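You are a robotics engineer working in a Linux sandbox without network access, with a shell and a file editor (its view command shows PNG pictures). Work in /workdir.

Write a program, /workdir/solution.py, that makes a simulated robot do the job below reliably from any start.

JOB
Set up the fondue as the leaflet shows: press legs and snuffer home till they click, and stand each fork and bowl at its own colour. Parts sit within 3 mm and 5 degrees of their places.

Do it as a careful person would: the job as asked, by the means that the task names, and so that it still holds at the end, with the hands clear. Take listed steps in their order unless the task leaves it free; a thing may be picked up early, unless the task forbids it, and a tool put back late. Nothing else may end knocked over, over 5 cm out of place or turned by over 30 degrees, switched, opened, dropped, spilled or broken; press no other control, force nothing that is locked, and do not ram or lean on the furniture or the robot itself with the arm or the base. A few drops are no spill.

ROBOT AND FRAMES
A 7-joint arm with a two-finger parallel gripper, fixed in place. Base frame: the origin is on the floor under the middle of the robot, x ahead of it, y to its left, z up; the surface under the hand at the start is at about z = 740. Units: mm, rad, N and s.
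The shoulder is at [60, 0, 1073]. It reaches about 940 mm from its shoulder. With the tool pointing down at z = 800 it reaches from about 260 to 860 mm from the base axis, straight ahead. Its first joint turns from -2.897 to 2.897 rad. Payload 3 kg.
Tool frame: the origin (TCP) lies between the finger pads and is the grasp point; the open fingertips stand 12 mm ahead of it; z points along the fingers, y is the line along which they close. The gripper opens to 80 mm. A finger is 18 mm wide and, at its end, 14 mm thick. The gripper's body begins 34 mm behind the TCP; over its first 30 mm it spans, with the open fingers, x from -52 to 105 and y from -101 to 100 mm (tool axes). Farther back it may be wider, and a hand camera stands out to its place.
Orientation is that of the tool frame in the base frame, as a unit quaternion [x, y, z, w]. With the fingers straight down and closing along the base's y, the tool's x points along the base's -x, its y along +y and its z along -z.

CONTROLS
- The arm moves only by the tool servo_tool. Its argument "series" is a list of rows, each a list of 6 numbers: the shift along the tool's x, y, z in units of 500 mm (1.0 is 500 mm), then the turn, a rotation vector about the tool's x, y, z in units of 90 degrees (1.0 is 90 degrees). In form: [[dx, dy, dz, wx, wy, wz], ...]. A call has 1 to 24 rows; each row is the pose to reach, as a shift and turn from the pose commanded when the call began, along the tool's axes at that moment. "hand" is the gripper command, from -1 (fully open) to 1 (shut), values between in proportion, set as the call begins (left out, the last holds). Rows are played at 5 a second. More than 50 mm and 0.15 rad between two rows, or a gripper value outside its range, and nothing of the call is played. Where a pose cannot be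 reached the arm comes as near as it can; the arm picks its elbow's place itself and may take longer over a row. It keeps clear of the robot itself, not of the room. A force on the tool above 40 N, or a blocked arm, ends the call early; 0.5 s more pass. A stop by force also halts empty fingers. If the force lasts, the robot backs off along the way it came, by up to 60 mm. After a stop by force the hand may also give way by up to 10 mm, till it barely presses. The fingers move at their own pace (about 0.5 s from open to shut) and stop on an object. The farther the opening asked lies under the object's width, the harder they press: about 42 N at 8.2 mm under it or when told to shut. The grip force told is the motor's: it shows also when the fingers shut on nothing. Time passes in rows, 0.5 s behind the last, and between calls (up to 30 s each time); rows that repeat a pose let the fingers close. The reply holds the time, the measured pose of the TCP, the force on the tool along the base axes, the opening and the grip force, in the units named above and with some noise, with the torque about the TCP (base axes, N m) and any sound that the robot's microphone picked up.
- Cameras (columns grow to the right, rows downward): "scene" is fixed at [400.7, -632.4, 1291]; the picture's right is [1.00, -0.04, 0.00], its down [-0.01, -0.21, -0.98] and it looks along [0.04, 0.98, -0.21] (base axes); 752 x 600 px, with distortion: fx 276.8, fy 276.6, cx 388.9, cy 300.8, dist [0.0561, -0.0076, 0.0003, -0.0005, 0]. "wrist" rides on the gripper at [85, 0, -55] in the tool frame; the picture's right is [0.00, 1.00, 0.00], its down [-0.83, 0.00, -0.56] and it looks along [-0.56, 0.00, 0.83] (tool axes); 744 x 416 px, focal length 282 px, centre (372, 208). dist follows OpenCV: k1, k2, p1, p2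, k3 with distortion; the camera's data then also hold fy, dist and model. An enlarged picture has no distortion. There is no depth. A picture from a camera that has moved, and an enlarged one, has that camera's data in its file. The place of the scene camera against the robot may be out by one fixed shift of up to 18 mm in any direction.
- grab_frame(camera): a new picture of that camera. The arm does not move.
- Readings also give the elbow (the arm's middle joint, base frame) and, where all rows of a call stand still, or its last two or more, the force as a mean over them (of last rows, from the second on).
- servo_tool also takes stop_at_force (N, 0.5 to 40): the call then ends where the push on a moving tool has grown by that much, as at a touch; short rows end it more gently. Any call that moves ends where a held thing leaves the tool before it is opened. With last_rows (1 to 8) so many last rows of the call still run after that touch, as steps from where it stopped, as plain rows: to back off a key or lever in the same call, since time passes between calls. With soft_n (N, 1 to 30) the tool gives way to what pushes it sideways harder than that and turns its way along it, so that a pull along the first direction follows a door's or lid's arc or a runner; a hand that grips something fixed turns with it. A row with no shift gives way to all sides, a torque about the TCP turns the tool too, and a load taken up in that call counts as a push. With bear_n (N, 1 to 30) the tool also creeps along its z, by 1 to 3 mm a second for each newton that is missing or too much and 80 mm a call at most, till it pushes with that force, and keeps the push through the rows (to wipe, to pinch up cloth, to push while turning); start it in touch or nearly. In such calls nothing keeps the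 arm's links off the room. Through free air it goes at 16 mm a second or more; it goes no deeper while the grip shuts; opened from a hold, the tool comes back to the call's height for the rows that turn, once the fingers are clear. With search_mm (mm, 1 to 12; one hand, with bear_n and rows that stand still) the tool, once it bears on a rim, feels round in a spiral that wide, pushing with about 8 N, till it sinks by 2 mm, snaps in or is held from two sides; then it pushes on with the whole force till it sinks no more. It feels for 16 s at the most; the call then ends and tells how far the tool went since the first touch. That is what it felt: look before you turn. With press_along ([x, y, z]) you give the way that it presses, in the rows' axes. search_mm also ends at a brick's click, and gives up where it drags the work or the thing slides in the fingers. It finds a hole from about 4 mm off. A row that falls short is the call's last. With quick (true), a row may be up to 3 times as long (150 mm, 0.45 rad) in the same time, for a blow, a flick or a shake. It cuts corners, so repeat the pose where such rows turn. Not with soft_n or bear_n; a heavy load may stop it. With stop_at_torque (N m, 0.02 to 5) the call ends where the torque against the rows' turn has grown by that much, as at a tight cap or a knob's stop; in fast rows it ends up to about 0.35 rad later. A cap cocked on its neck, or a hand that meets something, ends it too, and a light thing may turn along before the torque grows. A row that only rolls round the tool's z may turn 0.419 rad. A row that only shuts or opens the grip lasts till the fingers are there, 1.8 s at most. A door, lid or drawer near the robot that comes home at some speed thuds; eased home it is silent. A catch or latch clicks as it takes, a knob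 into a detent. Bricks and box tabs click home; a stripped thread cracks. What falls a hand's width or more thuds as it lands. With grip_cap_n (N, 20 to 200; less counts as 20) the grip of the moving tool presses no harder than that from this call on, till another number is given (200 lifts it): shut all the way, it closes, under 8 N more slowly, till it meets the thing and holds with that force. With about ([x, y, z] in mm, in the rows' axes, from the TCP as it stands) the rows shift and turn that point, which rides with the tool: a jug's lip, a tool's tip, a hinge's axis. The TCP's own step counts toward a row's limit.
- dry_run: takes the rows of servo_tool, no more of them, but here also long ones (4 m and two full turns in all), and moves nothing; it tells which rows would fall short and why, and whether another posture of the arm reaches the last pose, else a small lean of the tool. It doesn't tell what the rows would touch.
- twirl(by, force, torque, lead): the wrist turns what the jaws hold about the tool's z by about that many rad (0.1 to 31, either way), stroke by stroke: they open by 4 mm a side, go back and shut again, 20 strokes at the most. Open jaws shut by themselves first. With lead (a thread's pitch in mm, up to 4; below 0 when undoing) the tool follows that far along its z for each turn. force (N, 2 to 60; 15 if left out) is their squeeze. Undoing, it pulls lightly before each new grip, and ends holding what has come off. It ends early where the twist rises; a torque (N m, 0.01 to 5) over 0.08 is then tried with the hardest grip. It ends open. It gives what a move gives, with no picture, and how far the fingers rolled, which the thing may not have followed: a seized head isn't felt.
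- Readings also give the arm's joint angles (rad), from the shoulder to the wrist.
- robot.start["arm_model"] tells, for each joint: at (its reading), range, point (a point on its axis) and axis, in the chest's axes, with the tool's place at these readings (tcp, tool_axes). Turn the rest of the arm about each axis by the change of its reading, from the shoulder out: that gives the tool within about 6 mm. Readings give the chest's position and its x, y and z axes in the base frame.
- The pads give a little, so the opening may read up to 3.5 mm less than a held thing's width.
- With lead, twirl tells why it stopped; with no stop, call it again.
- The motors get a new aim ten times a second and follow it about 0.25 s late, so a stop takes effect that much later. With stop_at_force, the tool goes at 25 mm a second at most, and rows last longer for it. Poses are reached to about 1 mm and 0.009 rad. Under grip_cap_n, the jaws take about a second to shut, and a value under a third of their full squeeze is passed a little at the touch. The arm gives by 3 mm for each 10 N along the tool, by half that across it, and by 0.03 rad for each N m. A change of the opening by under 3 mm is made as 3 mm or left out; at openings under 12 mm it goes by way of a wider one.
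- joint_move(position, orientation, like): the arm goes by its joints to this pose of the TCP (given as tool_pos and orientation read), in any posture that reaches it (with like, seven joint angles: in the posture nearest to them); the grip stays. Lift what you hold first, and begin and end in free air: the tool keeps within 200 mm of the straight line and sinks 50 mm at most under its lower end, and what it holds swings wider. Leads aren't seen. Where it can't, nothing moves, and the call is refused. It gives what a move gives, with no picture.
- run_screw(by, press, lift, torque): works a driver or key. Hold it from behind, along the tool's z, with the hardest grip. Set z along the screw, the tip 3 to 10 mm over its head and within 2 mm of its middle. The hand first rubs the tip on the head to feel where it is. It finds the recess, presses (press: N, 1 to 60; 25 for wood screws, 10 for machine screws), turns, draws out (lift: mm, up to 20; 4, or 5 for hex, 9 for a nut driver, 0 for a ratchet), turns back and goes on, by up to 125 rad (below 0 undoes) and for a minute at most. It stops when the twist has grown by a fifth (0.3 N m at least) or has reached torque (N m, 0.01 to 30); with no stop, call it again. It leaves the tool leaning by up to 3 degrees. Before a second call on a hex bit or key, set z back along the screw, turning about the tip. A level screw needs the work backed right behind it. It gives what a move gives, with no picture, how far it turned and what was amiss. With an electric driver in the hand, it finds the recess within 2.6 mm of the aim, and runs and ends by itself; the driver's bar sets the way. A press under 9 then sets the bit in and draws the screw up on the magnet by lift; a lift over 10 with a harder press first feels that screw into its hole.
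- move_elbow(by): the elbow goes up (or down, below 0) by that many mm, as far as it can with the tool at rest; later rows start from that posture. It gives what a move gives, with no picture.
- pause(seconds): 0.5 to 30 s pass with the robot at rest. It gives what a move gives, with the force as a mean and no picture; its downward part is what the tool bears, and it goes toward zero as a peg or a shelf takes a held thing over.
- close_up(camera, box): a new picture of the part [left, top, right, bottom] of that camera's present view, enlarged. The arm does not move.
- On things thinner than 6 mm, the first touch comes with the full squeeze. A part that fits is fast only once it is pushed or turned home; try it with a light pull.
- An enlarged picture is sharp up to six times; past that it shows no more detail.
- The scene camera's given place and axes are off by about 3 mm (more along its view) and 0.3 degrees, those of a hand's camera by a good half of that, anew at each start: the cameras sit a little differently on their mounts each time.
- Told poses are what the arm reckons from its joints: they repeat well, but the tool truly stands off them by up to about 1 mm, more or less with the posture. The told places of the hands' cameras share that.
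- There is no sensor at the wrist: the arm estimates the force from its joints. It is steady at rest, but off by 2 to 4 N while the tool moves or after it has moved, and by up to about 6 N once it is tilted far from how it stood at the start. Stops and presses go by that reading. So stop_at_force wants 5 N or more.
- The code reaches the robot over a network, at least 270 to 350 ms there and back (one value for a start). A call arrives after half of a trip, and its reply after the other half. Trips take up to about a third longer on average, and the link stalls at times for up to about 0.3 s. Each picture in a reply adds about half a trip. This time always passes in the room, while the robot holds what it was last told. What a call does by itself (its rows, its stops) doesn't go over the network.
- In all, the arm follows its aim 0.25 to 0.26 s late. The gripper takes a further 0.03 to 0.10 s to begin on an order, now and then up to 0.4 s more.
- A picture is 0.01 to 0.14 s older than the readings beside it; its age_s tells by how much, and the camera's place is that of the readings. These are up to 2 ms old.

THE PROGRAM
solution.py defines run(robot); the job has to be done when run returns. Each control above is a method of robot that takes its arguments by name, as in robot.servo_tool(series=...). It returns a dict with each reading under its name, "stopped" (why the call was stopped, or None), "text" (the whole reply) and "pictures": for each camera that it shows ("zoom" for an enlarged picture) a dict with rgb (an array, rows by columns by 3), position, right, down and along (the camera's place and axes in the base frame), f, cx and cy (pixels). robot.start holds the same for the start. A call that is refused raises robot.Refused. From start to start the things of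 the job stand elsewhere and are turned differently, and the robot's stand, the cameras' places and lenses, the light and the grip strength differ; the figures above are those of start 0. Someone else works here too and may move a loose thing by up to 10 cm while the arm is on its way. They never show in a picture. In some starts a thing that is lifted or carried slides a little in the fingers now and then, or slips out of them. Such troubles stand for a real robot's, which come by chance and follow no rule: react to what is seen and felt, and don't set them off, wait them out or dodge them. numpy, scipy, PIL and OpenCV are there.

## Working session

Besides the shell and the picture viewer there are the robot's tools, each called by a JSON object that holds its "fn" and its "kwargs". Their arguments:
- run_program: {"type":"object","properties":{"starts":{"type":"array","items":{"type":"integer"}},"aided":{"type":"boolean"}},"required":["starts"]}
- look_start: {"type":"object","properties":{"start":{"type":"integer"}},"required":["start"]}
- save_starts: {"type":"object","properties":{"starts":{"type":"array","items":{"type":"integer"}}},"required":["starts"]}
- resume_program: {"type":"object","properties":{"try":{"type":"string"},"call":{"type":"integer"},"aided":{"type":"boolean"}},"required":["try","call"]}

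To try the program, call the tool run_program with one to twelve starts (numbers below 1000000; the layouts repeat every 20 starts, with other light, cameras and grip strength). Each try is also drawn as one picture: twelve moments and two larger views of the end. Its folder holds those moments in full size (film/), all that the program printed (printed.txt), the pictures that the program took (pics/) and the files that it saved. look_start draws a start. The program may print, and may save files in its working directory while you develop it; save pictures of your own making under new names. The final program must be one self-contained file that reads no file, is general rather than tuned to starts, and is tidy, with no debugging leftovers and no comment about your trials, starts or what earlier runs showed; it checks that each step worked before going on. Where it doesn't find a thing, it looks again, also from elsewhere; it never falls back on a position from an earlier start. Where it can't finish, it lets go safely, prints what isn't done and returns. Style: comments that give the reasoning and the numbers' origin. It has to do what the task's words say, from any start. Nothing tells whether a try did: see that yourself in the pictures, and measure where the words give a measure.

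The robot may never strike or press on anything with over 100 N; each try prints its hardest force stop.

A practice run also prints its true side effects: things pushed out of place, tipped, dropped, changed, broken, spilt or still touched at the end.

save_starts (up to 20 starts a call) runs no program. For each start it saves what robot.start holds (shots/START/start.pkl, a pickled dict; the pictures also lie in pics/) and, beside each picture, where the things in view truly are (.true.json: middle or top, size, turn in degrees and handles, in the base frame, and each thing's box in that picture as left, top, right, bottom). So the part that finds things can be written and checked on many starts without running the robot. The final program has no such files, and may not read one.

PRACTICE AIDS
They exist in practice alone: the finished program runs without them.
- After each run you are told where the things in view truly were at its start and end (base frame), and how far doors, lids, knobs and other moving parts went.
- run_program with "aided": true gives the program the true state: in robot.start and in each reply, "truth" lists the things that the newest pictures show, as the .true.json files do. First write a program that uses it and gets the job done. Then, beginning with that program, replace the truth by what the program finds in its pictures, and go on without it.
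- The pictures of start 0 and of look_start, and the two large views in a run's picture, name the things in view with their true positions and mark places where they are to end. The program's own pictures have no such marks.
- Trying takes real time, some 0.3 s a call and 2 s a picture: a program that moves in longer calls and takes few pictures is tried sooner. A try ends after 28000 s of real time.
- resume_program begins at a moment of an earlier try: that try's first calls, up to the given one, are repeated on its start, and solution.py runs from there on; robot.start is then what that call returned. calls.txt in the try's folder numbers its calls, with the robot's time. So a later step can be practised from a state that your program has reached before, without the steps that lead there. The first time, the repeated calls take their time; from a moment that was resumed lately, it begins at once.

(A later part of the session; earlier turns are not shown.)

```bash
cd /workdir; cat src/f_job.py | sed -n 361,700p
```

```text
                views, part, part.pose, doubt * np.array(LEVEL if part.untouched else ASKEW),
                LEG_IN_CUP if part.untouched and part.shape is LEG else shape)
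            part.pose = T if value > least else part.pose
            return value > least

        self.go(shifted(plan.pick, UP * HOVER), course(plan))
        if not seen(part.shape, 1, MATCH):
            raise Lost("it is not where it was")
        arm.correct(shifted(part.pose @ plan.tool, UP * HOVER), 1.2)
        for by, pace in ((HOVER - 25, 15), (25, 3)):
            goal = arm.aim[2, 3] - by
            if arm.lower(by, pace, hand=hand_for(plan.grip.opening)):
                if arm.aim[2, 3] - goal > 7 or by > 25:
                    raise Lost("the fingers met something")
                arm.rise(1)
        if not seen(part.in_hand, 0.5, 0.7 * MATCH):
            raise Lost("it is not between the fingers")
        arm.correct(at_height(part.pose @ plan.tool, arm.tool[2, 3]), 0.9)
        self.pinch(part, plan)

    def pinch(self, part, plan):
        arm = self.arm
        arm.fingers(0)
        if not -4 < arm.gap - plan.grip.width < 2 or arm.gap < 0.8:
            raise Lost(f"the fingers closed to {arm.gap:.0f} mm")
        # The fingers centre the part between them.
        self.held, self.picked_at = inv(arm.tool) @ part.pose, arm.aim
        self.held[1, 3] -= (self.held @ plan.tool)[1, 3]
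        part.untouched = False

    def bring(self, part, plan):
        """Up, across and down are separate calls, because the arm cuts corners within one."""
        arm = self.arm
        arm.move([at_height(arm.aim, plan.way[0][2, 3])], 15)
        arm.move(plan.way[1:], 30)
        above = arm.aim[2, 3] - plan.place[2, 3] - part.entry - 12
        if above > 4 and arm.lower(above, 10):
            arm.rise(8)

    def see_held(self, view, part, shape):
        """Measures how the part sits in the fingers. Their pads fix it across the gap; along them
        it may have slid and pitched, but that has to match clearly better to be believed."""
        others, frame = self.scene.things(part), view.tool
        found = [match([view], shape, frame @ self.held, spread, others, frame)
                 for spread in ((1, 0.4, 1, 0.01, 0.015, 0.01), (3, 0.5, 5, 0.03, 0.08, 0.04))]
        values = [score(view, shape, T, others) + bonus for T, bonus in zip(found, (0.06, 0))]
        if max(values) > 0.6 * MATCH:
            self.held = inv(frame) @ found[np.argmax(values)]
        part.pose = frame @ self.held

    def see_base(self, view, base):
        """Measures a thing that carries others anew: even the board slides under a few newtons."""
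        T, value = self.scene.refined([view], base, base.pose, (1.5, 1.5, 0.4, 1e-4, 1e-4, 0.004))
        if value > 0.7 * MATCH:
            self.scene.shift(base, T)

    def align(self, part, height):
        """Brings the part over its seat. Part and seat are measured in the same picture, so most
        of the arm's and the camera's errors cancel."""
        arm, scene = self.arm, self.scene
        for _ in range(4):
            part.pose = arm.tool @ self.held
            around = carried(scene.seat(part), circle(0, 0, part.entry, 25, 8)[0])
            view = arm.view(np.vstack([part.hull, around]))
            self.see_held(view, part, part.in_hand)
            self.see_base(view, part.base)
            goal = shifted(scene.seat(part, part.pose), UP * height)
            distance, angle = apart(part.pose, at_height(goal, part.pose[2, 3]))
            arm.correct(goal @ inv(self.held), 0.55, self.held[:3, 3])
            if distance < 3 and angle < 2 * DEG:
                return

    def put(self, part):
        """Feels the part down into its seat and presses it home if it is one that clicks."""
        arm = self.arm

        def above():
            return (arm.tool @ self.held)[2, 3] - self.scene.seat(part)[2, 3]

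        for _ in range(3):
            self.align(part, part.entry + 10)
            clicks = arm.clicks
            # The arm gives 2 mm before it feels 7 N, so the aim lies under the seat.
            arm.lower(above() + 6, 2)
            if part.clicks and above() < part.entry - 1.5:
                for force in (20, 33):
                    if arm.clicks == clicks:
                        arm.lower(above() + 18, 2, force)
            if arm.clicks > clicks if part.clicks else above() < 2:
                return
            arm.rise(part.entry + 10 - above(), 10)
        raise Mishap("it does not go into its seat")

    def tip_over(self, part):
        """A fork that is let go from the side nearly always topples onto its tube's rim, across
        the line through its two points. A little lean chooses the side with more room."""
        foot = at_height(self.arm.tool @ self.held, self.scene.seat(part)[2, 3] + 0.5)
        tops = np.array([carried(fork.pose if self.in_tube(fork) else self.scene.seat(fork),
                                 UP * 210) for fork in self.scene.forks if fork is not part])
        goal = max((foot @ pose(axes=turn((angle * DEG, 0, 0))) for angle in (-2, 2)),
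                   key=lambda T: norm(tops - carried(T, UP * 210), axis=1).min())
        self.arm.move([goal @ inv(self.held)], 4)

    def centre_fork(self, part, plan):
        """Lifts a fork that is held by its end off the tube's floor, and holds it plumb in the
        tube's middle. From its end, only its place across the gap can be seen well."""
        arm, like = self.arm, plan.place @ inv(plan.tool)
        arm.rise(2)
        for angle in (0.012, 0.0035, 0.0035, 0.0035):
            goal = shifted(self.scene.seat(part, like), UP * 1.5)
            goal[:3, :3] = turn(-self.trim * arm.tool[:3, 1]) @ goal[:3, :3]
            arm.correct(goal @ inv(self.held), 0.8, self.held[:3, 3], angle)
            part.pose = arm.tool @ self.held
            view = arm.view(part.hull)
            self.see_base(view, self.board)
            like = part.pose = self.scene.refined(
                [view], part, part.pose, (0.1, 0.4, 0.5, 0.01, 1e-3, 1e-3), frame=view.tool)[0]
            self.held = inv(view.tool) @ part.pose
            if (norm((part.pose - self.scene.seat(part))[:2, 3]) < 1.2
                    and norm((arm.tool @ self.held - goal)[:3, 2]) < 0.0035):
                break

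    def followed_pad(self, part):
        """Opens the fingers in two steps. Gives the direction in which the fork leans after a pad,
        or None if it stays clear of both."""
        arm = self.arm
        for opening in (17, 22):
            if abs(arm.gap - opening) > 2:
                arm.fingers(opening)
            if not self.seen_at_seat(part, [self.seat_view(part)]):
                raise Lost("it is not between the fingers")
            x, y, _ = carried(inv(arm.tool) @ part.pose, UP * 201)
            if abs(y) > (arm.gap - 12) / 2 - 0.8 and abs(x) < 8:
                return np.sign(y) * unit(arm.tool[:3, 1] * (1, 1, 0))
        return None

    def balance(self, part):
        """A toppled fork leans by 6 degrees, more than the task allows. It stays on its points
        only within some 0.3 degrees of plumb, and only if it is set down: a fall of 1 mm rocks it
        over. If it follows a pad when they open, the hand shifts to over its points, and the pads
        close to 1 mm more than its handle, which stands it up again. Along the pads its lean is
        known only to some 0.3 degrees, so each fall that way shifts the next aim the other way."""
        arm = self.arm
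        arm.move([shifted(arm.aim, (self.scene.seat(part) - part.pose)[2, 3] * UP - 0.8 * UP)], 1)
        self.let_go(part, 17)
        side = self.followed_pad(part)
        for _ in range(12):
            if side is not None:
                past_points = (arm.tool[:3, 3] - part.pose[:3, 3]) @ side
                arm.play([shifted(arm.aim, -side * np.clip(past_points, 0.6, 2))] * 2,
                         hand=hand_for(13))
                side = self.followed_pad(part)
        fall = part.pose[:3, 2] @ arm.tool[:3, 0]
        if abs(fall) > DEG:
            self.trim = np.clip(self.trim - np.sign(fall) * 0.12 * DEG, -0.6 * DEG, 0.6 * DEG)

    def let_go(self, part, opening):
        part.pose, self.held = self.arm.tool @ self.held, None
        self.arm.fingers(opening)

    def withdraw(self, part, plan):
        self.arm.rise(leave(part, plan.grip), 15)
        self.way_back = plan.way[::-1]
        if np.isfinite(self.scene.relief().tightness(self.arm.tool[None], 80)[0]):
            self.arm.fingers(80)

    def is_home(self, part):
        """Within the task's 3 mm and 5 degrees, less what a measurement may be off. The probe,
        high on a fork's handle, tells one that stands from one that rests on its tube's rim."""
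        seat, points = self.scene.seat(part, part.pose), [part.shape.middle, part.shape.probe]
        return (norm(carried(part.pose, points) - carried(seat, points), axis=1).max() < 2.7
                and apart(part.pose, seat)[1] < 4.5 * DEG)

    def in_tube(self, part):
        if part.pose is None or part not in self.scene.forks:
            return False
        off = part.pose[:3, 3] - self.scene.seat(part)[:3, 3]
        return norm(off[:2]) < 9 and off[2] < part.entry and lean(part.pose) < 0.2

    def seat_view(self, part):
        """A picture of the part's seat, with room for a fork that leans."""
        around = carried(self.scene.seat(part), circle(0, 0, part.shape.height, 25, 8)[0])
        return self.arm.view(np.vstack([part.hull, around]))

    def seen_at_seat(self, part, views):
        """Whether the views show the part on its seat, well or askew. If so, notes its pose."""
        if part.base is self.board:
            self.see_base(views[-1], self.board)
        seat = self.scene.seat(part, part.pose)
        T, value = self.scene.refined(views, part, seat, part.play,
                                      frame=pose(carried(seat, part.pivot)))
        if value > MATCH:
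            part.pose, part.view = T, views[-1]
        return value > MATCH

    def check(self, part, suffices):
        """Looks at the part on its seat; where one view leaves doubt, a second one decides."""
        first = self.seat_view(part)
        if self.seen_at_seat(part, [first]) and (suffices(part) or self.in_tube(part)):
            return suffices(part)
        self.look_at(part.middle, 190, bearing(first.camera[:3, 2]) + 90 * DEG, -8)
        if not self.seen_at_seat(part, [first, self.seat_view(part)]):
            raise Lost("it is not at its seat")
        return suffices(part)

    def set_down(self, part, height, opening):
        """Lowers the tool to about this height, until the part stands, and lets go."""
        self.arm.lower(max(self.arm.aim[2, 3] - height, 0) + 10, 3)
        self.let_go(part, opening)

    def take_back(self, part, plan):
        """A part that is still held goes back the way it came, unless it stands in its tube."""
        arm = self.arm
        part.pose = arm.tool @ self.held
        if self.in_tube(part) or not plan.way:
            return self.let_go(part, plan.grip.opening)
        way, height = [plan.way[0], *subdivided(plan.way, 30, 0.12)], plan.way[0][2, 3]
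        back = way[np.argmin([apart(T, arm.aim)[0] for T in way])::-1]
        with suppress(Mishap):
            arm.move([at_height(arm.aim, height)], 15)
            arm.move([*back, at_height(self.picked_at, height)], 30)
        return self.set_down(part, self.picked_at[2, 3], plan.grip.opening)

    def recover(self, part, plan, lost):
        """Leaves the hand empty and clear after a mishap."""
        arm = self.arm
        if self.held is not None and arm.gap > 0.8:
            with suppress(Mishap):
                self.take_back(part, plan)
        if self.held is not None:
            part.pose, self.held, lost = arm.tool @ self.held, None, True
        if lost and part.pose is not None:
            part.last_pose, part.pose = part.pose, None
        if plan.grip:
            part.failed_picks.append(plan.pick)
            with suppress(Mishap):
                arm.fingers(max(plan.grip.opening, arm.gap))
                arm.rise(HOVER, 15)
                arm.fingers(80)

    def place(self, part, plan):
        """From the grip to where the plan ends, and lets go there."""
        if plan.way:
            self.bring(part, plan)
            if plan.relay:
                return self.set_down(part, plan.place[2, 3], plan.grip.opening)
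            self.put(part)
        else:
            self.centre_fork(part, plan)
            if across_points(plan.tool):
                return self.balance(part)
        if part in self.scene.forks:
            self.tip_over(part)
        return self.let_go(part, plan.grip.width + 8)

    def install(self, part, suffices):
        """Goes through the cycle until the part's pose suffices. One that clicks has to have
        been pressed home, however well it seems to sit."""
        for _ in range(10 if self.in_tube(part) else 6):
            plan = Plan(np.inf)
            try:
                if part.pose is None and not self.find(part):
                    return False
                part.last_pose = None
                if suffices(part) and not part.clicks:
                    return True
                plan = (self.righting_plan(part) if self.in_tube(part)
                        else self.plan(part, self.scene.seat(part)))
                if plan.cost > AWKWARD:
                    plan = self.relay(part, plan.cost - 3) or plan
                if not plan.grip:
                    print(f"{part.name}: no grip takes it to its seat")
                    return False
                self.take(part, plan)
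                self.place(part, plan)
                self.withdraw(part, plan)
                if not plan.relay and self.check(part, suffices):
                    return True
            except (Mishap, self.arm.robot.Refused) as mishap:
                print(f"{part.name}: {mishap}")
                self.recover(part, plan, isinstance(mishap, Lost))
        return False

    def review(self, parts):
        """Later work may have toppled a fork or nudged a bowl or the pot, so these are checked
        again from above. The hand ends there, clear of everything."""
        for part in parts:
            if part.done:
                try:
                    self.look_at(self.board.middle + UP * 60, 300, bearing(self.board.pose[:3, 1]))
                    part.done = self.check(part, self.is_home)
                except Lost:
                    part.last_pose, part.pose, part.done = part.pose, None, False

    def work_through(self, parts, suffices):
        """A part that can't be set up is left out, and so is whatever rests on it."""
        for part in parts:
            if not part.done and all(other.done for other in part.needs):
                part.done = self.install(part, suffices) and self.is_home(part)

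    def finish(self):
        """Each step of the leaflet gets further rounds before the next one begins. All forks go
        into their tubes before any is righted, the last one first, as it has the most room."""
        stove, forks, bowls = self.scene.parts[:8], self.scene.forks, self.scene.parts[14:]
        for _ in range(3):
            for parts in [stove] * 2 + [forks] * 3 + [bowls] * 2:
                if all(part.done for part in parts):
                    continue
                if parts is forks:
                    self.work_through(forks, self.in_tube)
                    self.work_through(forks[::-1], self.is_home)
                    self.review(forks)
                else:
                    self.work_through(parts, self.is_home)
            self.review([*bowls, *forks, stove[-1]])
            if all(part.done for part in self.scene.parts):
                return


def run(robot):
    job = Job(robot)
    try:
        job.find_board()
        job.study_board()
        job.survey()
        job.finish()
    except (Mishap, robot.Refused) as mishap:
        print(f"Stopped: {mishap}")
    missing = [part.name for part in job.scene.parts if not part.done]
    if missing or not job.scene.parts:
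        print("Not set up:", ", ".join(missing) or "anything")
    else:
        print("The fondue is set up.")
```

```bash
cd /workdir; cat src/c_planning.py src/d_arm.py
```

```text
# ---------------------------------------------------------------------------------------------
# Planning: where the hand has room, and which posture of the arm lasts through a whole move
# ---------------------------------------------------------------------------------------------

def box(x, y, z, step):
    """Points on the faces of a box."""
    ticks = [np.linspace(a, b, 1 + int(np.ceil(abs(b - a) / step))) for a, b in (x, y, z)]
    points = np.stack(np.meshgrid(*ticks, indexing="ij"), -1)
    on_face = np.ones(points.shape[:3], bool)
    on_face[1:-1, 1:-1, 1:-1] = False
    return points[on_face]


def finger_points(gap):
    """Both fingers in the tool frame: 14 mm thick at the tip and 26 mm at the shank."""
    one = box((-9, 9), (0, 14), (-35, 11.5), 3.6)
    one[:, 1] = gap / 2 + one[:, 1] * np.interp(one[:, 2], (-22, -6), (26 / 14, 1))
    return np.vstack([one, one * (1, -1, 1)])


# The rest of the hand in the tool frame, measured in side views: the gripper's body, the block
# opposite the camera, the camera's bracket and housing, and the arm's last link with its grip.
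HAND = np.vstack([
    box((-19, 19), (-101, 101), (-55, -35), 11), box((-27, 27), (-101, 101), (-105, -55), 14),
    box((-52, -25), (-17, 17), (-80, -44), 10), box((30, 80), (-8, 8), (-98, -75), 12),
    *[segment((a[0], y, a[1]), (b[0], y, b[1]), 4)[0] for y in (-13, 0, 13)
      for a, b in (((76, -62), (97, -49)), ((97, -49), (113, -70)), ((113, -70), (92, -84)))],
    *[circle(0, 0, z, 45, 20)[0] for z in (-110, -135, -165)],
    box((-22, 22), (-92, -44), (-165, -120), 15)])
LINK_RADIUS = 70  # covers the wrist's joints and the forearm


class Relief:
    """Height maps of everything on the table, each grown sideways by one of the margins. All
    approaches are vertical, so what is above these maps can be reached and left."""

    MARGINS = (0.6, 4, 8, 14, 20, LINK_RADIUS)
    HALF = 700  # half the side of the mapped square around the board

    def __init__(self, board, things, shoulder):
        self.board, self.into, self.maps = board, inv(board), {}
        chunks = sorted((carried(self.into @ thing.pose, chunk) for thing in things
                         for chunk in thing.shape.chunks), key=lambda c: c[:, 2].max())
        chunks.append(circle(*carried(self.into, shoulder) + 70 * UP, 90, 24)[0])  # own column
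        for margin in self.MARGINS:
            cell = max(0.7, margin / 5)
            x = np.arange(-self.HALF, self.HALF, cell, dtype=np.float32)
            heights = np.zeros((len(x), len(x)), np.float32)
            for chunk in chunks:
                grown = (chunk[:, None, :2] + circle(0, 0, 0, margin, 12)[0][:, :2]).reshape(-1, 2)
                hull = cv2.convexHull(np.rint((grown + self.HALF) / cell).astype(np.int32))
                cv2.fillConvexPoly(heights, hull, float(chunk[:, 2].max()))
            # The leaflet, an A3 sheet at up to 66 degrees, stands 170 mm or more behind the
            # board's middle. Beyond the trays, whatever lies there is given 120 mm.
            y = x[:, None] + margin
            leaflet = np.clip(2.2 * (y - 170), 0, 280) * (abs(x) < 310 + margin)
            unknown = np.float32(120) * ((y > 300) | (abs(x) + margin > 580))
            self.maps[margin] = cell, np.maximum(heights, np.maximum(leaflet, unknown))

    def depth(self, points, margin, floor=0.0):
        """How far the points (base frame) lie under the map, or under a floor above the table."""
        cell, heights = self.maps[margin]
        local = carried(self.into, points)
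        at = np.clip(np.rint((local[..., :2] + self.HALF) / cell), 0, len(heights) - 1).astype(int)
        return np.maximum(heights[at[..., 1], at[..., 0]], floor) - local[..., 2]

    def lift(self, poses, cloud, margin, floor=0.0):
        """For each tool pose, how far it must rise to bring the cloud (tool frame) clear."""
        return self.depth(carried(poses, cloud), margin, floor).max(1)

    def tightness(self, poses, gap, floor=TRAY):
        """A cost for how close the hand comes to things at each pose; infinite if it touches.
        The body always gets the next wider margin, and stays over the trays' rims."""
        cost, fingers = np.full(len(poses), np.inf), finger_points(gap)
        for narrow, wide, price in zip(self.MARGINS, self.MARGINS[1:], (5, 2, 0.6, 0)):
            cost[(self.lift(poses, fingers, narrow, floor) < -0.5)
                 & (self.lift(poses, HAND, wide, RIMS) < -7)] = price
        return cost

    def clear_height(self, way, cloud):
        """The least height of the TCP at which the cloud passes along the way. Close to the two
        ends the margin narrows, as it must where a part stands beside another."""
        poses = np.array([way[0], *subdivided(way, 10, 0.08)])
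        from_end = np.min([norm(poses[:, :2, 3] - end[:2, 3], axis=1)
                           + 100 * norm(poses[:, :3, 0] - end[:3, 0], axis=1)
                           for end in (way[0], way[-1])], 0)
        level = np.searchsorted((12, 30, 50), from_end)
        return max((poses[level == k, 2, 3]
                    + self.lift(poses[level == k], cloud, self.MARGINS[k], CLUTTER)).max()
                   for k in set(level))

    def travel(self, start, end):
        """The corners of a way that takes the empty hand up, across and down."""
        z = self.clear_height([start, end], np.vstack([HAND, finger_points(20),
                                                       finger_points(80)])) + 25
        if z < min(start[2, 3], end[2, 3]):
            return [end]
        return [at_height(start, max(z, start[2, 3])), at_height(end, max(z, end[2, 3])), end]

    def carries(self, start, end, cloud, leave):
        """Level ways from over start to over end, each as low as it can be: straight, or in an
        arc round the board's middle, where the stove grows. With their costs, the least first.
        They pass at least `leave` over the end, so that the empty hand can go back by them."""
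        centre = self.board[:3, 3]
        a, b = start[:3, 3] - centre, end[:3, 3] - centre
        sweep_angle = wrapped(bearing(b) - bearing(a))
        roll = turn_vector(start[:3, :3].T @ end[:3, :3])
        ways = [[start, end]]
        for angle in (sweep_angle, sweep_angle - np.copysign(2 * np.pi, sweep_angle)):
            for bulge in (0, 50):
                ways.append([
                    pose(centre + heading(bearing(a) + s * angle)
                         * ((1 - s) * norm(a[:2]) + s * norm(b[:2]) + bulge * np.sin(np.pi * s)),
                         start[:3, :3] @ turn(s * roll)) for s in np.linspace(0, 1, 17)])
        options = []
        for way in ways:
            z = max(self.clear_height(way, cloud) + 12, start[2, 3] + 15, end[2, 3] + leave)
            way = [at_height(T, z) for T in way]
            length = sum(apart(A, B)[0] for A, B in zip(way, way[1:]))
            options.append(((z - end[2, 3]) / 80 + length / 700, way))
        return sorted(options, key=lambda option: option[0])


class Chain:
    """The arm's kinematics, for many postures at once."""

    def __init__(self, start):
        model = start["arm_model"]
        chest = pose(start["chest position"], np.array(start["chest axes"]).T)
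        self.at, (self.low, self.high) = np.array(model["at"]), np.array(model["range"]).T
        self.low[3] = 0.6  # the elbow is straight at 0.47 rad, and near that the arm tracks badly
        self.points = carried(chest, model["point"])
        self.axes = unit(np.array(model["axis"]) @ chest[:3, :3].T)
        self.crosses = [np.cross(np.eye(3), axis) for axis in self.axes]
        self.tool = chest @ pose(model["tcp"], squared_up(np.array(model["tool_axes"]).T))
        self.shoulder = self.points[0]

    def forward(self, q):
        """The TCP, the tool's axes, and each joint's point and axis."""
        R, t = np.tile(np.eye(3), (len(q), 1, 1)), np.zeros((len(q), 3))
        points, axes = np.empty((2, len(q), 7, 3))
        for i, K in enumerate(self.crosses):
            points[:, i], axes[:, i] = R @ self.points[i] + t, R @ self.axes[i]
            angle = (q[:, i] - self.at[i])[:, None, None]
            R = R @ (np.eye(3) + np.sin(angle) * K + (1 - np.cos(angle)) * (K @ K))
            t = points[:, i] - R @ self.points[i]
        return R @ self.tool[:3, 3] + t, R @ self.tool[:3, :3], points, axes

    def step(self, q, T, centring=None):
        """One least-motion step towards T, as the robot makes them; with centring, the spare
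        freedom moves the joints off their limits. Also gives the miss before the step (mm, a
        radian counting 300) and the elbow, a point in the forearm and the wrist's two joints."""
        tcp, R, points, axes = self.forward(q)
        D = T[..., :3, :3] @ R.transpose(0, 2, 1)
        twist = (D - D.transpose(0, 2, 1))[:, [2, 0, 1], [1, 2, 0]] / np.sqrt(
            np.maximum(1 + np.trace(D, axis1=1, axis2=2), 1e-6))[:, None]
        miss = np.c_[(T[..., :3, 3] - tcp) / 300, twist]
        Jt = np.concatenate([np.cross(axes, tcp[:, None] - points) / 300, axes], 2)
        # A joint that is pushed against its limit drops out, and the others make up for it.
        push = (Jt @ np.linalg.solve(Jt.transpose(0, 2, 1) @ Jt + 1e-4 * np.eye(6),
                                     miss[..., None]))[..., 0]
        Jt[((q <= self.low) & (push < 0)) | ((q >= self.high) & (push > 0))] = 0
        J, drift = Jt.transpose(0, 2, 1), np.zeros_like(q)
        if centring is not None:
            drift = 0.01 / (q - self.low + 0.1) ** 2 - 0.01 / (self.high - q + 0.1) ** 2
            drift *= centring * np.minimum(1, 0.15 / (abs(drift).max(1, keepdims=True) + 1e-9))
        move = drift + (Jt @ np.linalg.solve(J @ Jt + 1e-4 * np.eye(6),
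                                             miss[..., None] - J @ drift[..., None]))[..., 0]
        move *= np.minimum(1, 0.4 / (abs(move).max(1, keepdims=True) + 1e-9))
        elbow, wrist, head = points[:, 3], points[:, 4], tcp - 207 * R[:, :, 2]
        return (np.clip(q + move, self.low, self.high), 300 * norm(miss, axis=1),
                np.stack([elbow, (elbow + 2 * wrist) / 3, wrist, head], 1))

    def slack(self, q, miss, links, relief):
        """Each posture's least angle to a joint limit; -1 if it misses the pose, if the wrist or
        forearm would touch something, or if the elbow is farther back than the robot allows."""
        free = ((relief.depth(links[:, 1:], LINK_RADIUS).max(1) < -LINK_RADIUS)
                & (links[:, 0, 0] > self.shoulder[0] - 135))
        return np.where(free & (miss < 3), np.minimum(q - self.low, self.high - q).min(1), -1)

    def postures(self, poses, count, relief, varied=False):
        """For each pose, count postures from scattered beginnings, and their slack. They are the
        best for that pose, or, if varied, also those that may suit what comes after it."""
        T = np.repeat(poses, count, 0)
        centring = np.linspace(0, 1, len(T))[:, None] ** 4 if varied else 1.0
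        spread = np.random.default_rng(0).uniform([-1.2, -0.3, -1, 1.3, -2.5, 0, -3.3],
                                                  [1.2, 1, 1, 2.8, 2.5, 1.8, 1.8], (len(T), 7))
        spread[:, 0] += bearing((T[:, :3, 3] - self.shoulder).T)
        q = np.clip(spread, self.low, self.high)
        for i in range(45):
            q, miss, links = self.step(q, T, centring if i < 40 else None)
        return q, self.slack(q, miss, links, relief)

    def follow(self, q, way, relief):
        """Where the postures q end if the tool is servoed along the way, and their least slack."""
        least = np.full(len(q), np.inf)
        for T in subdivided(way, 25, 0.1):
            before = q
            for _ in range(3):
                q, miss, links = self.step(q, T)
            # A joint that races is near a singularity, where the real arm may go another way.
            least = np.minimum.reduce([least, self.slack(q, miss, links, relief),
                                       0.6 - abs(q - before).max(1)])
            if least.max() < 0:
                break
        return q, least


def strain(slack):
    """A cost for coming near a joint limit. The real joints stray from the reckoned ones by some
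    0.02 rad, and the aim is corrected by a few mm on the way. At a limit, six joints remain."""
    return np.where(slack < 0, np.inf, 10 * np.maximum(0.35 - slack, 0) + 4 * (slack < 0.06))


# ---------------------------------------------------------------------------------------------
# The arm
# ---------------------------------------------------------------------------------------------

CAMERA = (85, 0, -55)  # the wrist camera's place in the tool frame, as the task gives it


class Mishap(Exception):
    """A step did not go as it should."""


class Lost(Mishap):
    """A mishap that leaves the part's place in doubt."""


class Arm:
    """Moves in base-frame poses. Rows count from the pose last commanded, which is kept in `aim`;
    `tool` is the measured pose."""

    def __init__(self, robot):
        self.robot, self.chain, self.clicks = robot, Chain(robot.start), 0
        # The pictures' places and the tool's readings differ by a fixed shift of about 1 mm in the
        # base frame. It is added to all readings, or it would count twice after a half turn.
        camera = camera_pose(robot.start["pictures"]["wrist"])
        tool = pose(robot.start["tool_pos"], self.chain.tool[:3, :3])
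        self.bias = camera[:3, 3] - carried(tool, CAMERA)
        self.mount = self.told_mount = inv(shifted(tool, self.bias)) @ camera
        self.read(robot.start)
        self.aim = self.tool

    def read(self, reply):
        self.tool = pose(self.bias + reply["tool_pos"],
                         Rotation.from_quat(reply["orientation"]).as_matrix())
        self.joints, self.gap = np.array(reply["joint angles"]), reply["finger_gap"]
        self.clicks += any(line.startswith("heard") and ("snap" in line or "click" in line)
                           for line in reply["text"].splitlines())
        return reply["stopped"]

    def rows(self, poses):
        return [[*(T[:3, 3] / 500), *(turn_vector(T[:3, :3]) / (90 * DEG))]
                for T in inv(self.aim) @ np.array(poses)]

    def play(self, poses, **options):
        """One row for each pose. Says whether the touch asked for ended the move."""
        for first in range(0, len(poses), 24):
            some = poses[first:first + 24]
            stopped = self.read(self.robot.servo_tool(series=self.rows(some), **options))
            start, self.aim = self.aim, some[-1]
            if stopped and "as much as was asked" in stopped:
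                line = unit(self.aim[:3, 3] - start[:3, 3])
                self.aim = shifted(start, line * (line @ (self.tool[:3, 3] - start[:3, 3])))
                return True
            if stopped:
                self.aim = self.tool
                raise Mishap(stopped.split(";")[0])
        return False

    def move(self, way, pace=40, **options):
        """Through free air, pace mm a row. At a joint limit the arm falls short without a word,
        so the end is checked; poses are normally reached to 1 mm and 0.009 rad."""
        distance, angle = np.max([apart(self.aim, T) for T in way], 0)
        if (distance > 0.1 or angle > 0.001) and self.play(
                subdivided([self.aim, *way], pace, min(pace / 250, 0.14)), **options):
            self.rise(20)
            raise Mishap("the hand met something")
        distance, angle = apart(self.tool, self.aim)
        if distance > 6 or angle > 0.06:
            self.aim = self.tool
            raise Mishap(f"the arm fell {distance:.0f} mm short")

    def travel(self, way):
        """The arm cuts corners within a call, so each rise or descent is a call of its own.
        Straight descents lead in among the things, and stop at a touch."""
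        stretch = []
        for T, then in zip(way, [*way[1:], None]):
            before = stretch[-1] if stretch else self.aim
            stretch.append(T)
            if then is None or np.ptp([before[2, 3], T[2, 3], then[2, 3]]) > 0.1:
                if unit(T[:3, 3] - self.aim[:3, 3])[2] < -0.999:
                    self.move(stretch, 15, stop_at_force=15)
                else:
                    self.move(stretch)
                stretch = []

    def reaches(self, way):
        """Whether the robot itself reckons that it can follow the way, which it takes in 24 rows."""
        way = [way[int(round(i))] for i in np.linspace(0, len(way) - 1, min(len(way), 24))]
        return "would fall short" not in self.robot.dry_run(series=self.rows(way))

    def rise(self, by, pace=25):
        self.move([shifted(self.aim, UP * by)], pace)

    def lower(self, by, pace, force=7, **options):
        """Straight down until a touch; says whether there was one. The force reading wanders by
        up to 4 N in motion, hence 7 N. Short rows keep the overshoot small."""
        return self.play(subdivided([self.aim, shifted(self.aim, -UP * by)], pace, 1),
                         stop_at_force=force, **options)

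    def correct(self, goal, within, point=(0, 0, 0), angle=0.012):
        """Brings the measured tool to the goal, and above all this point (tool frame) of it. Each
        small step errs anew by some 0.4 mm, each small turn by 0.003 rad. So the last corrections
        are made only in part, and repeated until one turns out well."""
        for _ in range(6):
            off = carried(goal, point) - carried(self.tool, point)
            roll = turn_vector(goal[:3, :3] @ self.tool[:3, :3].T)
            if norm(roll) < angle and norm(off[:2]) < within and abs(off[2]) < 1.5:
                break
            share = 1 if norm(off) > 3 or norm(roll) > 0.015 else 0.7
            step = pose(share * off, turn(share * roll * (norm(roll) >= angle)))
            pivot = pose(carried(self.aim, point))
            self.move([pivot @ step @ inv(pivot) @ self.aim], 12)

    def jump(self, T, posture):
        stopped = self.read(self.robot.joint_move(
            position=list(T[:3, 3]), orientation=list(Rotation.from_matrix(T[:3, :3]).as_quat()),
            like=list(posture)))
        self.aim = self.tool
        if stopped:
            raise Mishap(stopped.split(";")[0])

    def fingers(self, opening):
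        self.play([self.aim], hand=hand_for(opening))

    def view(self, points=None):
        """A wrist picture, enlarged (up to the sharp six times) on the points if given."""
        whole = self.robot.start["pictures"]["wrist"]
        size, zoom = np.array(whole["rgb"].shape[1::-1]), 1
        if points is not None:
            v = carried(inv(self.tool @ self.mount), points)
            at = np.clip((whole["cx"], whole["cy"]) + whole["f"] * v[:, :2]
                         / np.maximum(v[:, 2:], 1), 0, size)
            zoom = min(6, *(size / (np.ptp(at, axis=0) + 24)))
        if zoom < 1.25:
            picture = self.robot.grab_frame(camera="wrist")["pictures"]["wrist"]
        else:
            half = size / zoom / 2
            middle = np.clip((at.min(0) + at.max(0)) / 2, half, size - half)
            corners = [int(round(c)) for c in (*(middle - half), *(middle + half))]
            picture = self.robot.close_up(camera="wrist", box=corners)["pictures"]["zoom"]
        return View(picture, self.told_mount, self.mount, self.gap)


def hand_for(opening):
    return float(np.clip(1 - opening / 40, -1, 1))
```

```bash
cd /workdir; cat src/a_shapes.py
```

```text
"""Sets up the fondue set as its leaflet shows.

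The leaflet's order is: board (it lies ready), burner, snuffer, four legs, ring, pot, six forks,
three bowls. Every part goes through the same cycle: find it, plan a grasp and a low carry, take
it, see how it sits in the fingers, bring it over its seat, feel it home, let go, and look whether
it sits right. A part that slips out or sits wrong is found again and goes through the cycle anew.

Things are found by laying their known outlines over the edges in the wrist camera's pictures.
Poses are 4 x 4 matrices in the base frame; lengths are mm, angles rad, forces N.
"""
from collections import namedtuple
from contextlib import suppress
from copy import copy

import cv2
import numpy as np
from numpy.linalg import inv, norm
from scipy.optimize import least_squares, linear_sum_assignment
from scipy.spatial.transform import Rotation

DEG = np.pi / 180
UP = np.array([0.0, 0.0, 1.0])


# ---------------------------------------------------------------------------------------------
# Poses
# ---------------------------------------------------------------------------------------------

def pose(place=(0, 0, 0), axes=np.eye(3)):
    T = np.eye(4)
    T[:3, :3], T[:3, 3] = axes, place
    return T


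def turn(vector):
    return cv2.Rodrigues(np.array(vector, float))[0]


def spin(angle, place=(0, 0, 0)):
    return pose(place, turn(UP * angle))


def turn_vector(axes):
    return Rotation.from_matrix(axes).as_rotvec()


def squared_up(axes):
    u, _, v = np.linalg.svd(axes)
    return u @ v


def carried(T, points):
    """The points moved by a pose, or by each of a stack of poses."""
    place = T[:3, 3] if T.ndim == 2 else T[:, None, :3, 3]
    return np.asarray(points, float) @ np.swapaxes(T[..., :3, :3], -1, -2) + place


def stacked(places, turn_vectors=None):
    T = np.tile(np.eye(4), (len(places), 1, 1))
    T[:, :3, 3] = places
    if turn_vectors is not None:
        T[:, :3, :3] = Rotation.from_rotvec(turn_vectors).as_matrix()
    return T


def shifted(T, by):
    return pose(T[:3, 3] + by, T[:3, :3])


def at_height(T, z):
    return shifted(T, UP * (z - T[2, 3]))


def unit(v):
    return v / (norm(v, axis=-1, keepdims=True) + 1e-12)


def heading(angle):
    return np.array([np.cos(angle), np.sin(angle), 0.0])


def bearing(v):
    return np.arctan2(v[1], v[0])


def wrapped(angle, period=2 * np.pi):
    return (angle + period / 2) % period - period / 2


def lean(T):
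    """Angle between the pose's z axis and the vertical."""
    return np.arctan2(norm(T[:2, 2]), T[2, 2])


def lying(angle, z):
    """The pose at height z whose z axis is level and points to the bearing `angle`."""
    return pose(UP * z, np.c_[heading(angle + np.pi / 2), UP, heading(angle)])


def upright(T):
    """The pose turned by the least angle that makes its z axis vertical."""
    return pose(T[:3, 3], turn(unit(np.cross(T[:3, 2], UP)) * lean(T)) @ T[:3, :3])


def apart(A, B):
    """Distance and angle between two poses."""
    return norm(A[:3, 3] - B[:3, 3]), norm(turn_vector(A[:3, :3].T @ B[:3, :3]))


def subdivided(way, mm, rad):
    """The poses after way[0] along straight moves through way, at most mm and rad apart."""
    out = []
    for A, B in zip(way, way[1:]):
        move, roll = B[:3, 3] - A[:3, 3], turn_vector(A[:3, :3].T @ B[:3, :3])
        n = max(1, int(np.ceil(max(norm(move) / mm, norm(roll) / rad))))
        out += [pose(A[:3, 3] + move * i / n, A[:3, :3] @ turn(roll * i / n))
                for i in range(1, n + 1)]
    return out


def tool_pose(place, facing, tilt=0.0):
    """The tool with its camera looking towards the bearing `facing`, and the fingers tilted that
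    way from straight down. A positive tilt thus brings the camera low, a negative one high."""
    z = heading(facing) * np.sin(tilt) - UP * np.cos(tilt)
    x = -heading(facing) * np.cos(tilt) - UP * np.sin(tilt)
    return pose(place, np.c_[x, np.cross(z, x), z])


# ---------------------------------------------------------------------------------------------
# The set's parts. All sizes were triangulated from enlarged pictures (to about 0.2 mm). A part's
# origin is the middle of its foot and its z points up, as it stands in the finished set.
# ---------------------------------------------------------------------------------------------

def circle(x, y, z, r, n):
    """Points, and the steps from each to the next."""
    a = np.arange(n) * 2 * np.pi / n
    return (np.c_[x + r * np.cos(a), y + r * np.sin(a), np.full(n, z)],
            np.c_[-np.sin(a), np.cos(a), np.zeros(n)] * 2 * np.pi * r / n)


def segment(a, b, step=0.7):
    a, b = np.array(a, float), np.array(b, float)
    n = int(np.ceil(norm(b - a) / step))
    return a + (b - a) * ((np.arange(n) + 0.5) / n)[:, None], np.tile((b - a) / n, (n, 1))


def convex_chunks(x, y, z0, z1, r, bore):
    """The corners of convex pieces of a cylinder: sectors of a wide ring, else short lengths."""
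    if bore > 20:
        corners = np.array([circle(x, y, z, radius, 24)[0] for z in (z0, z1)
                            for radius in (bore, r)])
        return [corners[:, [i - 1, i]].reshape(-1, 3) for i in range(24)]
    cuts = [circle(x, y, z, r, 24)[0] for z in np.linspace(z0, z1, 2 + int((z1 - z0) / 25))]
    return [np.vstack(pair) for pair in zip(cuts, cuts[1:])]


class Shape:
    """solids: cylinders (x, y, z0, z1, radius, bore), which hide and are in the way;
    sides: those stretches (x, y, z0, z1, radius) whose flanks show as two straight edges;
    rims: circles (x, y, z, radius) and lines: pairs of points that show as edges;
    paint: (colour, points) that tell the part from others of its size;
    halo: points beside the paint, from which it stands out."""

    def __init__(self, solids, rims, sides=(), lines=(), paint=None, halo=()):
        self.solids, self.sides, self.halo = np.array(solids, float), sides, halo
        self.colour, self.spots = (paint[0], np.array(paint[1], float)) if paint else (None, None)
        edges = [circle(*rim, int(9 * rim[3])) for rim in rims]
        edges += [segment(*line) for line in lines]
        self.points, self.steps = (np.vstack(e) for e in zip(*edges))
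        self.height = self.solids[:, 3].max()
        self.middle = UP * self.height / 2
        self.probe = self.spots[0] if paint else self.middle  # the point that searches go by
        self.hull = np.vstack([circle(x, y, z, r, int(np.clip(r / 2, 6, 36)))[0]
                               for x, y, z0, z1, r, _ in self.solids
                               for z in np.linspace(z0, z1, 2 + int((z1 - z0) / 12))])
        self.chunks = [chunk for solid in self.solids for chunk in convex_chunks(*solid)]

    def holds(self, points, slack):
        """Which points (part frame) lie within one of the solids, each grown by slack."""
        x, y, z0, z1, r, bore = self.solids.T[:, :, None]
        out = np.hypot(points[:, 0] - x, points[:, 1] - y)
        return ((abs(2 * points[:, 2] - z0 - z1) < z1 - z0 + 2 * slack)
                & (out < r + slack) & (out > bore - slack)).any(0)

    def hides(self, points, eye, slack):
        """Which points (part frame) lie behind one of the solids, each shrunk by slack."""
        x, y, z0, z1, r, bore = self.solids.T[:, :, None]
        ray = eye - points
        rise = np.where(abs(ray[:, 2]) < 1e-6, 1e-6, ray[:, 2])
        a, b = (z0 + slack - points[:, 2]) / rise, (z1 - slack - points[:, 2]) / rise
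        t0, t1 = np.maximum(np.minimum(a, b), 0), np.minimum(np.maximum(a, b), 1)
        px, py = points[:, 0] - x, points[:, 1] - y
        nearest = -(px * ray[:, 0] + py * ray[:, 1]) / (ray[:, 0] ** 2 + ray[:, 1] ** 2 + 1e-9)
        d0, d1, least = (np.hypot(px + t * ray[:, 0], py + t * ray[:, 1])
                         for t in (t0, t1, np.clip(nearest, t0, t1)))
        return ((t0 < t1) & (least < r - slack) & (np.maximum(d0, d1) > bore + slack)).any(0)

    def outline(self, T, view, others=(), most=1500):
        """Points and directions (part frame) of the edges that the view sees of the part at T,
        evenly spread over the picture and 2 pixels apart at the least."""
        eye = carried(inv(T), view.eye)
        edges = [(self.points, self.steps)]
        for x, y, z0, z1, r in self.sides:
            to_eye = eye[:2] - (x, y)
            if norm(to_eye) > 1.5 * r:
                for side in (-1, 1):
                    at = r * heading(bearing(to_eye) + side * np.arccos(r / norm(to_eye)))
                    edges.append(segment(at + (x, y, z0), at + (x, y, z1)))
        points, steps = (np.vstack(e) for e in zip(*edges))
        rays = points - eye
        along = np.cumsum(view.f * norm(np.cross(steps, rays), axis=1) / (rays ** 2).sum(1))
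        keep = np.unique(along // max(2, along[-1] / most), return_index=True)[1]
        points, steps = points[keep], steps[keep]
        seen = ~self.hides(points, eye, 0.45) & in_sight(carried(T, points), view.eye, others)
        return points[seen], steps[seen]


def in_sight(points, eye, things):
    """Which points lie behind none of the things."""
    seen = np.ones(len(points), bool)
    for thing in things:
        into = inv(thing.pose)
        seen &= ~thing.shape.hides(carried(into, points), carried(into, eye), -0.8)
    return seen


# The table's height as the task gives it. Above it: the faces that things stand on, the trays'
# rims, and the tallest of the trays' fittings (the legs' cups).
TABLE = 740.0
TRAY, RAILS, DECK, RIMS, CLUTTER = 4.0, 12.0, 20.0, 15.0, 30.0

# Places on the board. Its y points to the fork tubes, its x along the pot's handles.
SOCKETS = [62 * heading(a * DEG) for a in (135, 45, 225, 315)]
TUBES = [118 * heading((35 + 22 * i) * DEG) for i in range(6)]
COASTERS = [106 * heading(a * DEG) for a in (310, 270, 230)]
FORK_COLOURS = ("white", "purple", "yellow", "green", "blue", "red")
BOWL_COLOURS = ("green", "yellow", "red")

BOARD = Shape(
    solids=[(0, 0, 0, DECK, 140, -9)]
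    + [(x, y, DECK, 29, 11.1, 4.6) for x, y, _ in SOCKETS]
    + [(x, y, DECK, 26, 32.1, 30.3) for x, y, _ in [(0, 0, 0), *COASTERS]]
    + [(x, y, DECK, 75, 8.5, 6.0) for x, y, _ in TUBES],
    rims=[(x, y, 28.9, r) for x, y, _ in SOCKETS for r in (11.1, 4.65)]
    + [(x, y, 25.8, r) for x, y, _ in [(0, 0, 0), *COASTERS] for r in (32.1, 30.3)]
    + [(x, y, 75, r) for x, y, _ in TUBES for r in (8.5, 6.0)],
    sides=[(x, y, 25, 73, 8.5) for x, y, _ in TUBES])
BOARD_EDGE = Shape(solids=[(0, 0, 0, DECK, 140, -9)], rims=[(0, 0, DECK, 139.5), (0, 0, 26, 31.2)])

BURNER = Shape(
    solids=[(0, 0, 0, 26, 28, -9), (0, 0, 26, 34, 23.5, -9), (0, 0, 34, 35, 22.5, -9)],
    rims=[(0, 0, 35, 20), (0, 0, 34.9, 22.5), (0, 0, 25.9, 28), (0, 0, 0.3, 27.8)],
    sides=[(0, 0, 3, 25, 28)],
    paint=("blue", [(0, 0, 35), *circle(0, 0, 35, 14, 8)[0]]))

SNUFFER = Shape(
    solids=[(0, 0, 0, 12, 28, -9), (0, 0, 12, 26, 8, -9), (0, 0, 26, 27, 7, -9)],
    rims=[(0, 0, 11.9, 28), (0, 0, 0, 28), (0, 0, 26.9, 7)],
    sides=[(0, 0, 1, 11, 28), (0, 0, 13, 25, 8)],
    paint=("dark", [(0, 0, 27), *circle(0, 0, 12, 20, 8)[0]]))

LEG = Shape(
    solids=[(0, 0, 0, 8, 3.5, -9), (0, 0, 8, 76, 6.5, -9), (0, 0, 76, 84, 3.5, -9)],
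    rims=[(0, 0, 84, 2.7), (0, 0, 75.6, 6.3), (0, 0, 8.2, 6.4), (0, 0, 0.5, 3.1)],
    sides=[(0, 0, 1, 8, 3.5), (0, 0, 9, 75, 6.5), (0, 0, 76.5, 83, 3.5)])
CUP = Shape(solids=[(0, 0, 0, 25.5, 14, 7)], rims=[(0, 0, 25.5, 14)])
LEG_IN_CUP = Shape(
    solids=[*CUP.solids, *LEG.solids],
    rims=[(0, 0, 84, 2.5), (0, 0, 75.6, 6.3), (0, 0, 25.5, 13.8), (0, 0, 25.5, 7.6), (0, 0, 0, 14)],
    sides=[(0, 0, 2, 24, 13.8), (0, 0, 27, 75, 6.5), (0, 0, 76.5, 83, 3.5)])

RING = Shape(
    solids=[(0, 0, 0, 9, 73, 51)],
    rims=[(0, 0, 8.9, 73), (0, 0, 8.9, 52.5), (0, 0, 0, 73), (0, 0, 0, 51)]
    + [(x, y, 8.9, 4.1) for x, y, _ in SOCKETS] * 2,
    paint=("dark", circle(0, 0, 9, 63, 12)[0]))

POT = Shape(
    solids=[(0, 0, 0, 6, 50, -9), (0, 0, 6, 9, 62.6, -9), (0, 0, 9, 75, 66, 62.6)]
    + [(x, y, 58, 63, 11, -9) for x in (-77, 77) for y in (-8, 8)],
    rims=[(0, 0, 75, 66), (0, 0, 75, 62.6)],
    lines=[((88 * x, -18, z), (88 * x, 18, z)) for x in (-1, 1) for z in (58, 63)]
    + [((67 * x, y, z), (88 * x, y, z)) for x in (-1, 1) for y in (-18, 18) for z in (58, 63)])


def bowl_shape(colour):
    return Shape(solids=[(0, 0, 0, 36, 28, -9)], rims=[(0, 0, 36, 28), (0, 0, 35.9, 24.9)],
                 sides=[(0, 0, 3, 34, 28)],
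                 paint=(colour, [(0, 0, 32), *circle(0, 0, 32, 15, 6)[0],
                                 *circle(0, 0, 36, 26.5, 8)[0]]))


def fork_shape(colour, lies=False):
    """The origin is between the tines' points; the tines spread along x. The halo tells a fork
    that lies flat from a tray's rim."""
    halo = [(x * s, 0, z) for s in (-1, 1) for x, z in (
        (6, 118), (6, 123), (10, 145), (10, 165), (10, 185), (2, 217), (2, 220))]
    return Shape(
        solids=[(0, 0, 0, 130, 2.15, -9), (0, 0, 130, 210, 6, -9)],
        rims=[(0, 0, 210, 4.6), (0, 0, 208.6, 6), (0, 0, 131.4, 6)],
        sides=[(0, 0, 32, 128, 2.15), (0, 0, 132, 170, 6), (0, 0, 170, 208, 6)],
        lines=[((3.0 * s, 0, 0), (3.5 * s, 0, 22)) for s in (-1, 1)],
        paint=(colour, [(0, 0, z) for z in (170, 138, 149, 160, 180, 191, 202)]),
        halo=halo if lies else ())


# The hand's camera looks along a held fork, whose near end fills the picture. But the far end
# says where the tines are, so its edges are counted several times.
HELD_FORK = Shape(
    solids=fork_shape("white").solids,
    rims=[(0, 0, 210, 4.6), (0, 0, 208.6, 6)] + [(0, 0, 131.4, 6)] * 3,
    sides=[(0, 0, 32, 128, 2.15)] * 2)


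class Thing:
    """A shape and where it is believed to be (None while that isn't known)."""

    def __init__(self, name, shape, T=None):
        self.name, self.shape, self.pose = name, shape, T

    @property
    def middle(self):
        return carried(self.pose, self.shape.middle)

    @property
    def hull(self):
        return carried(self.pose, self.shape.hull)
```

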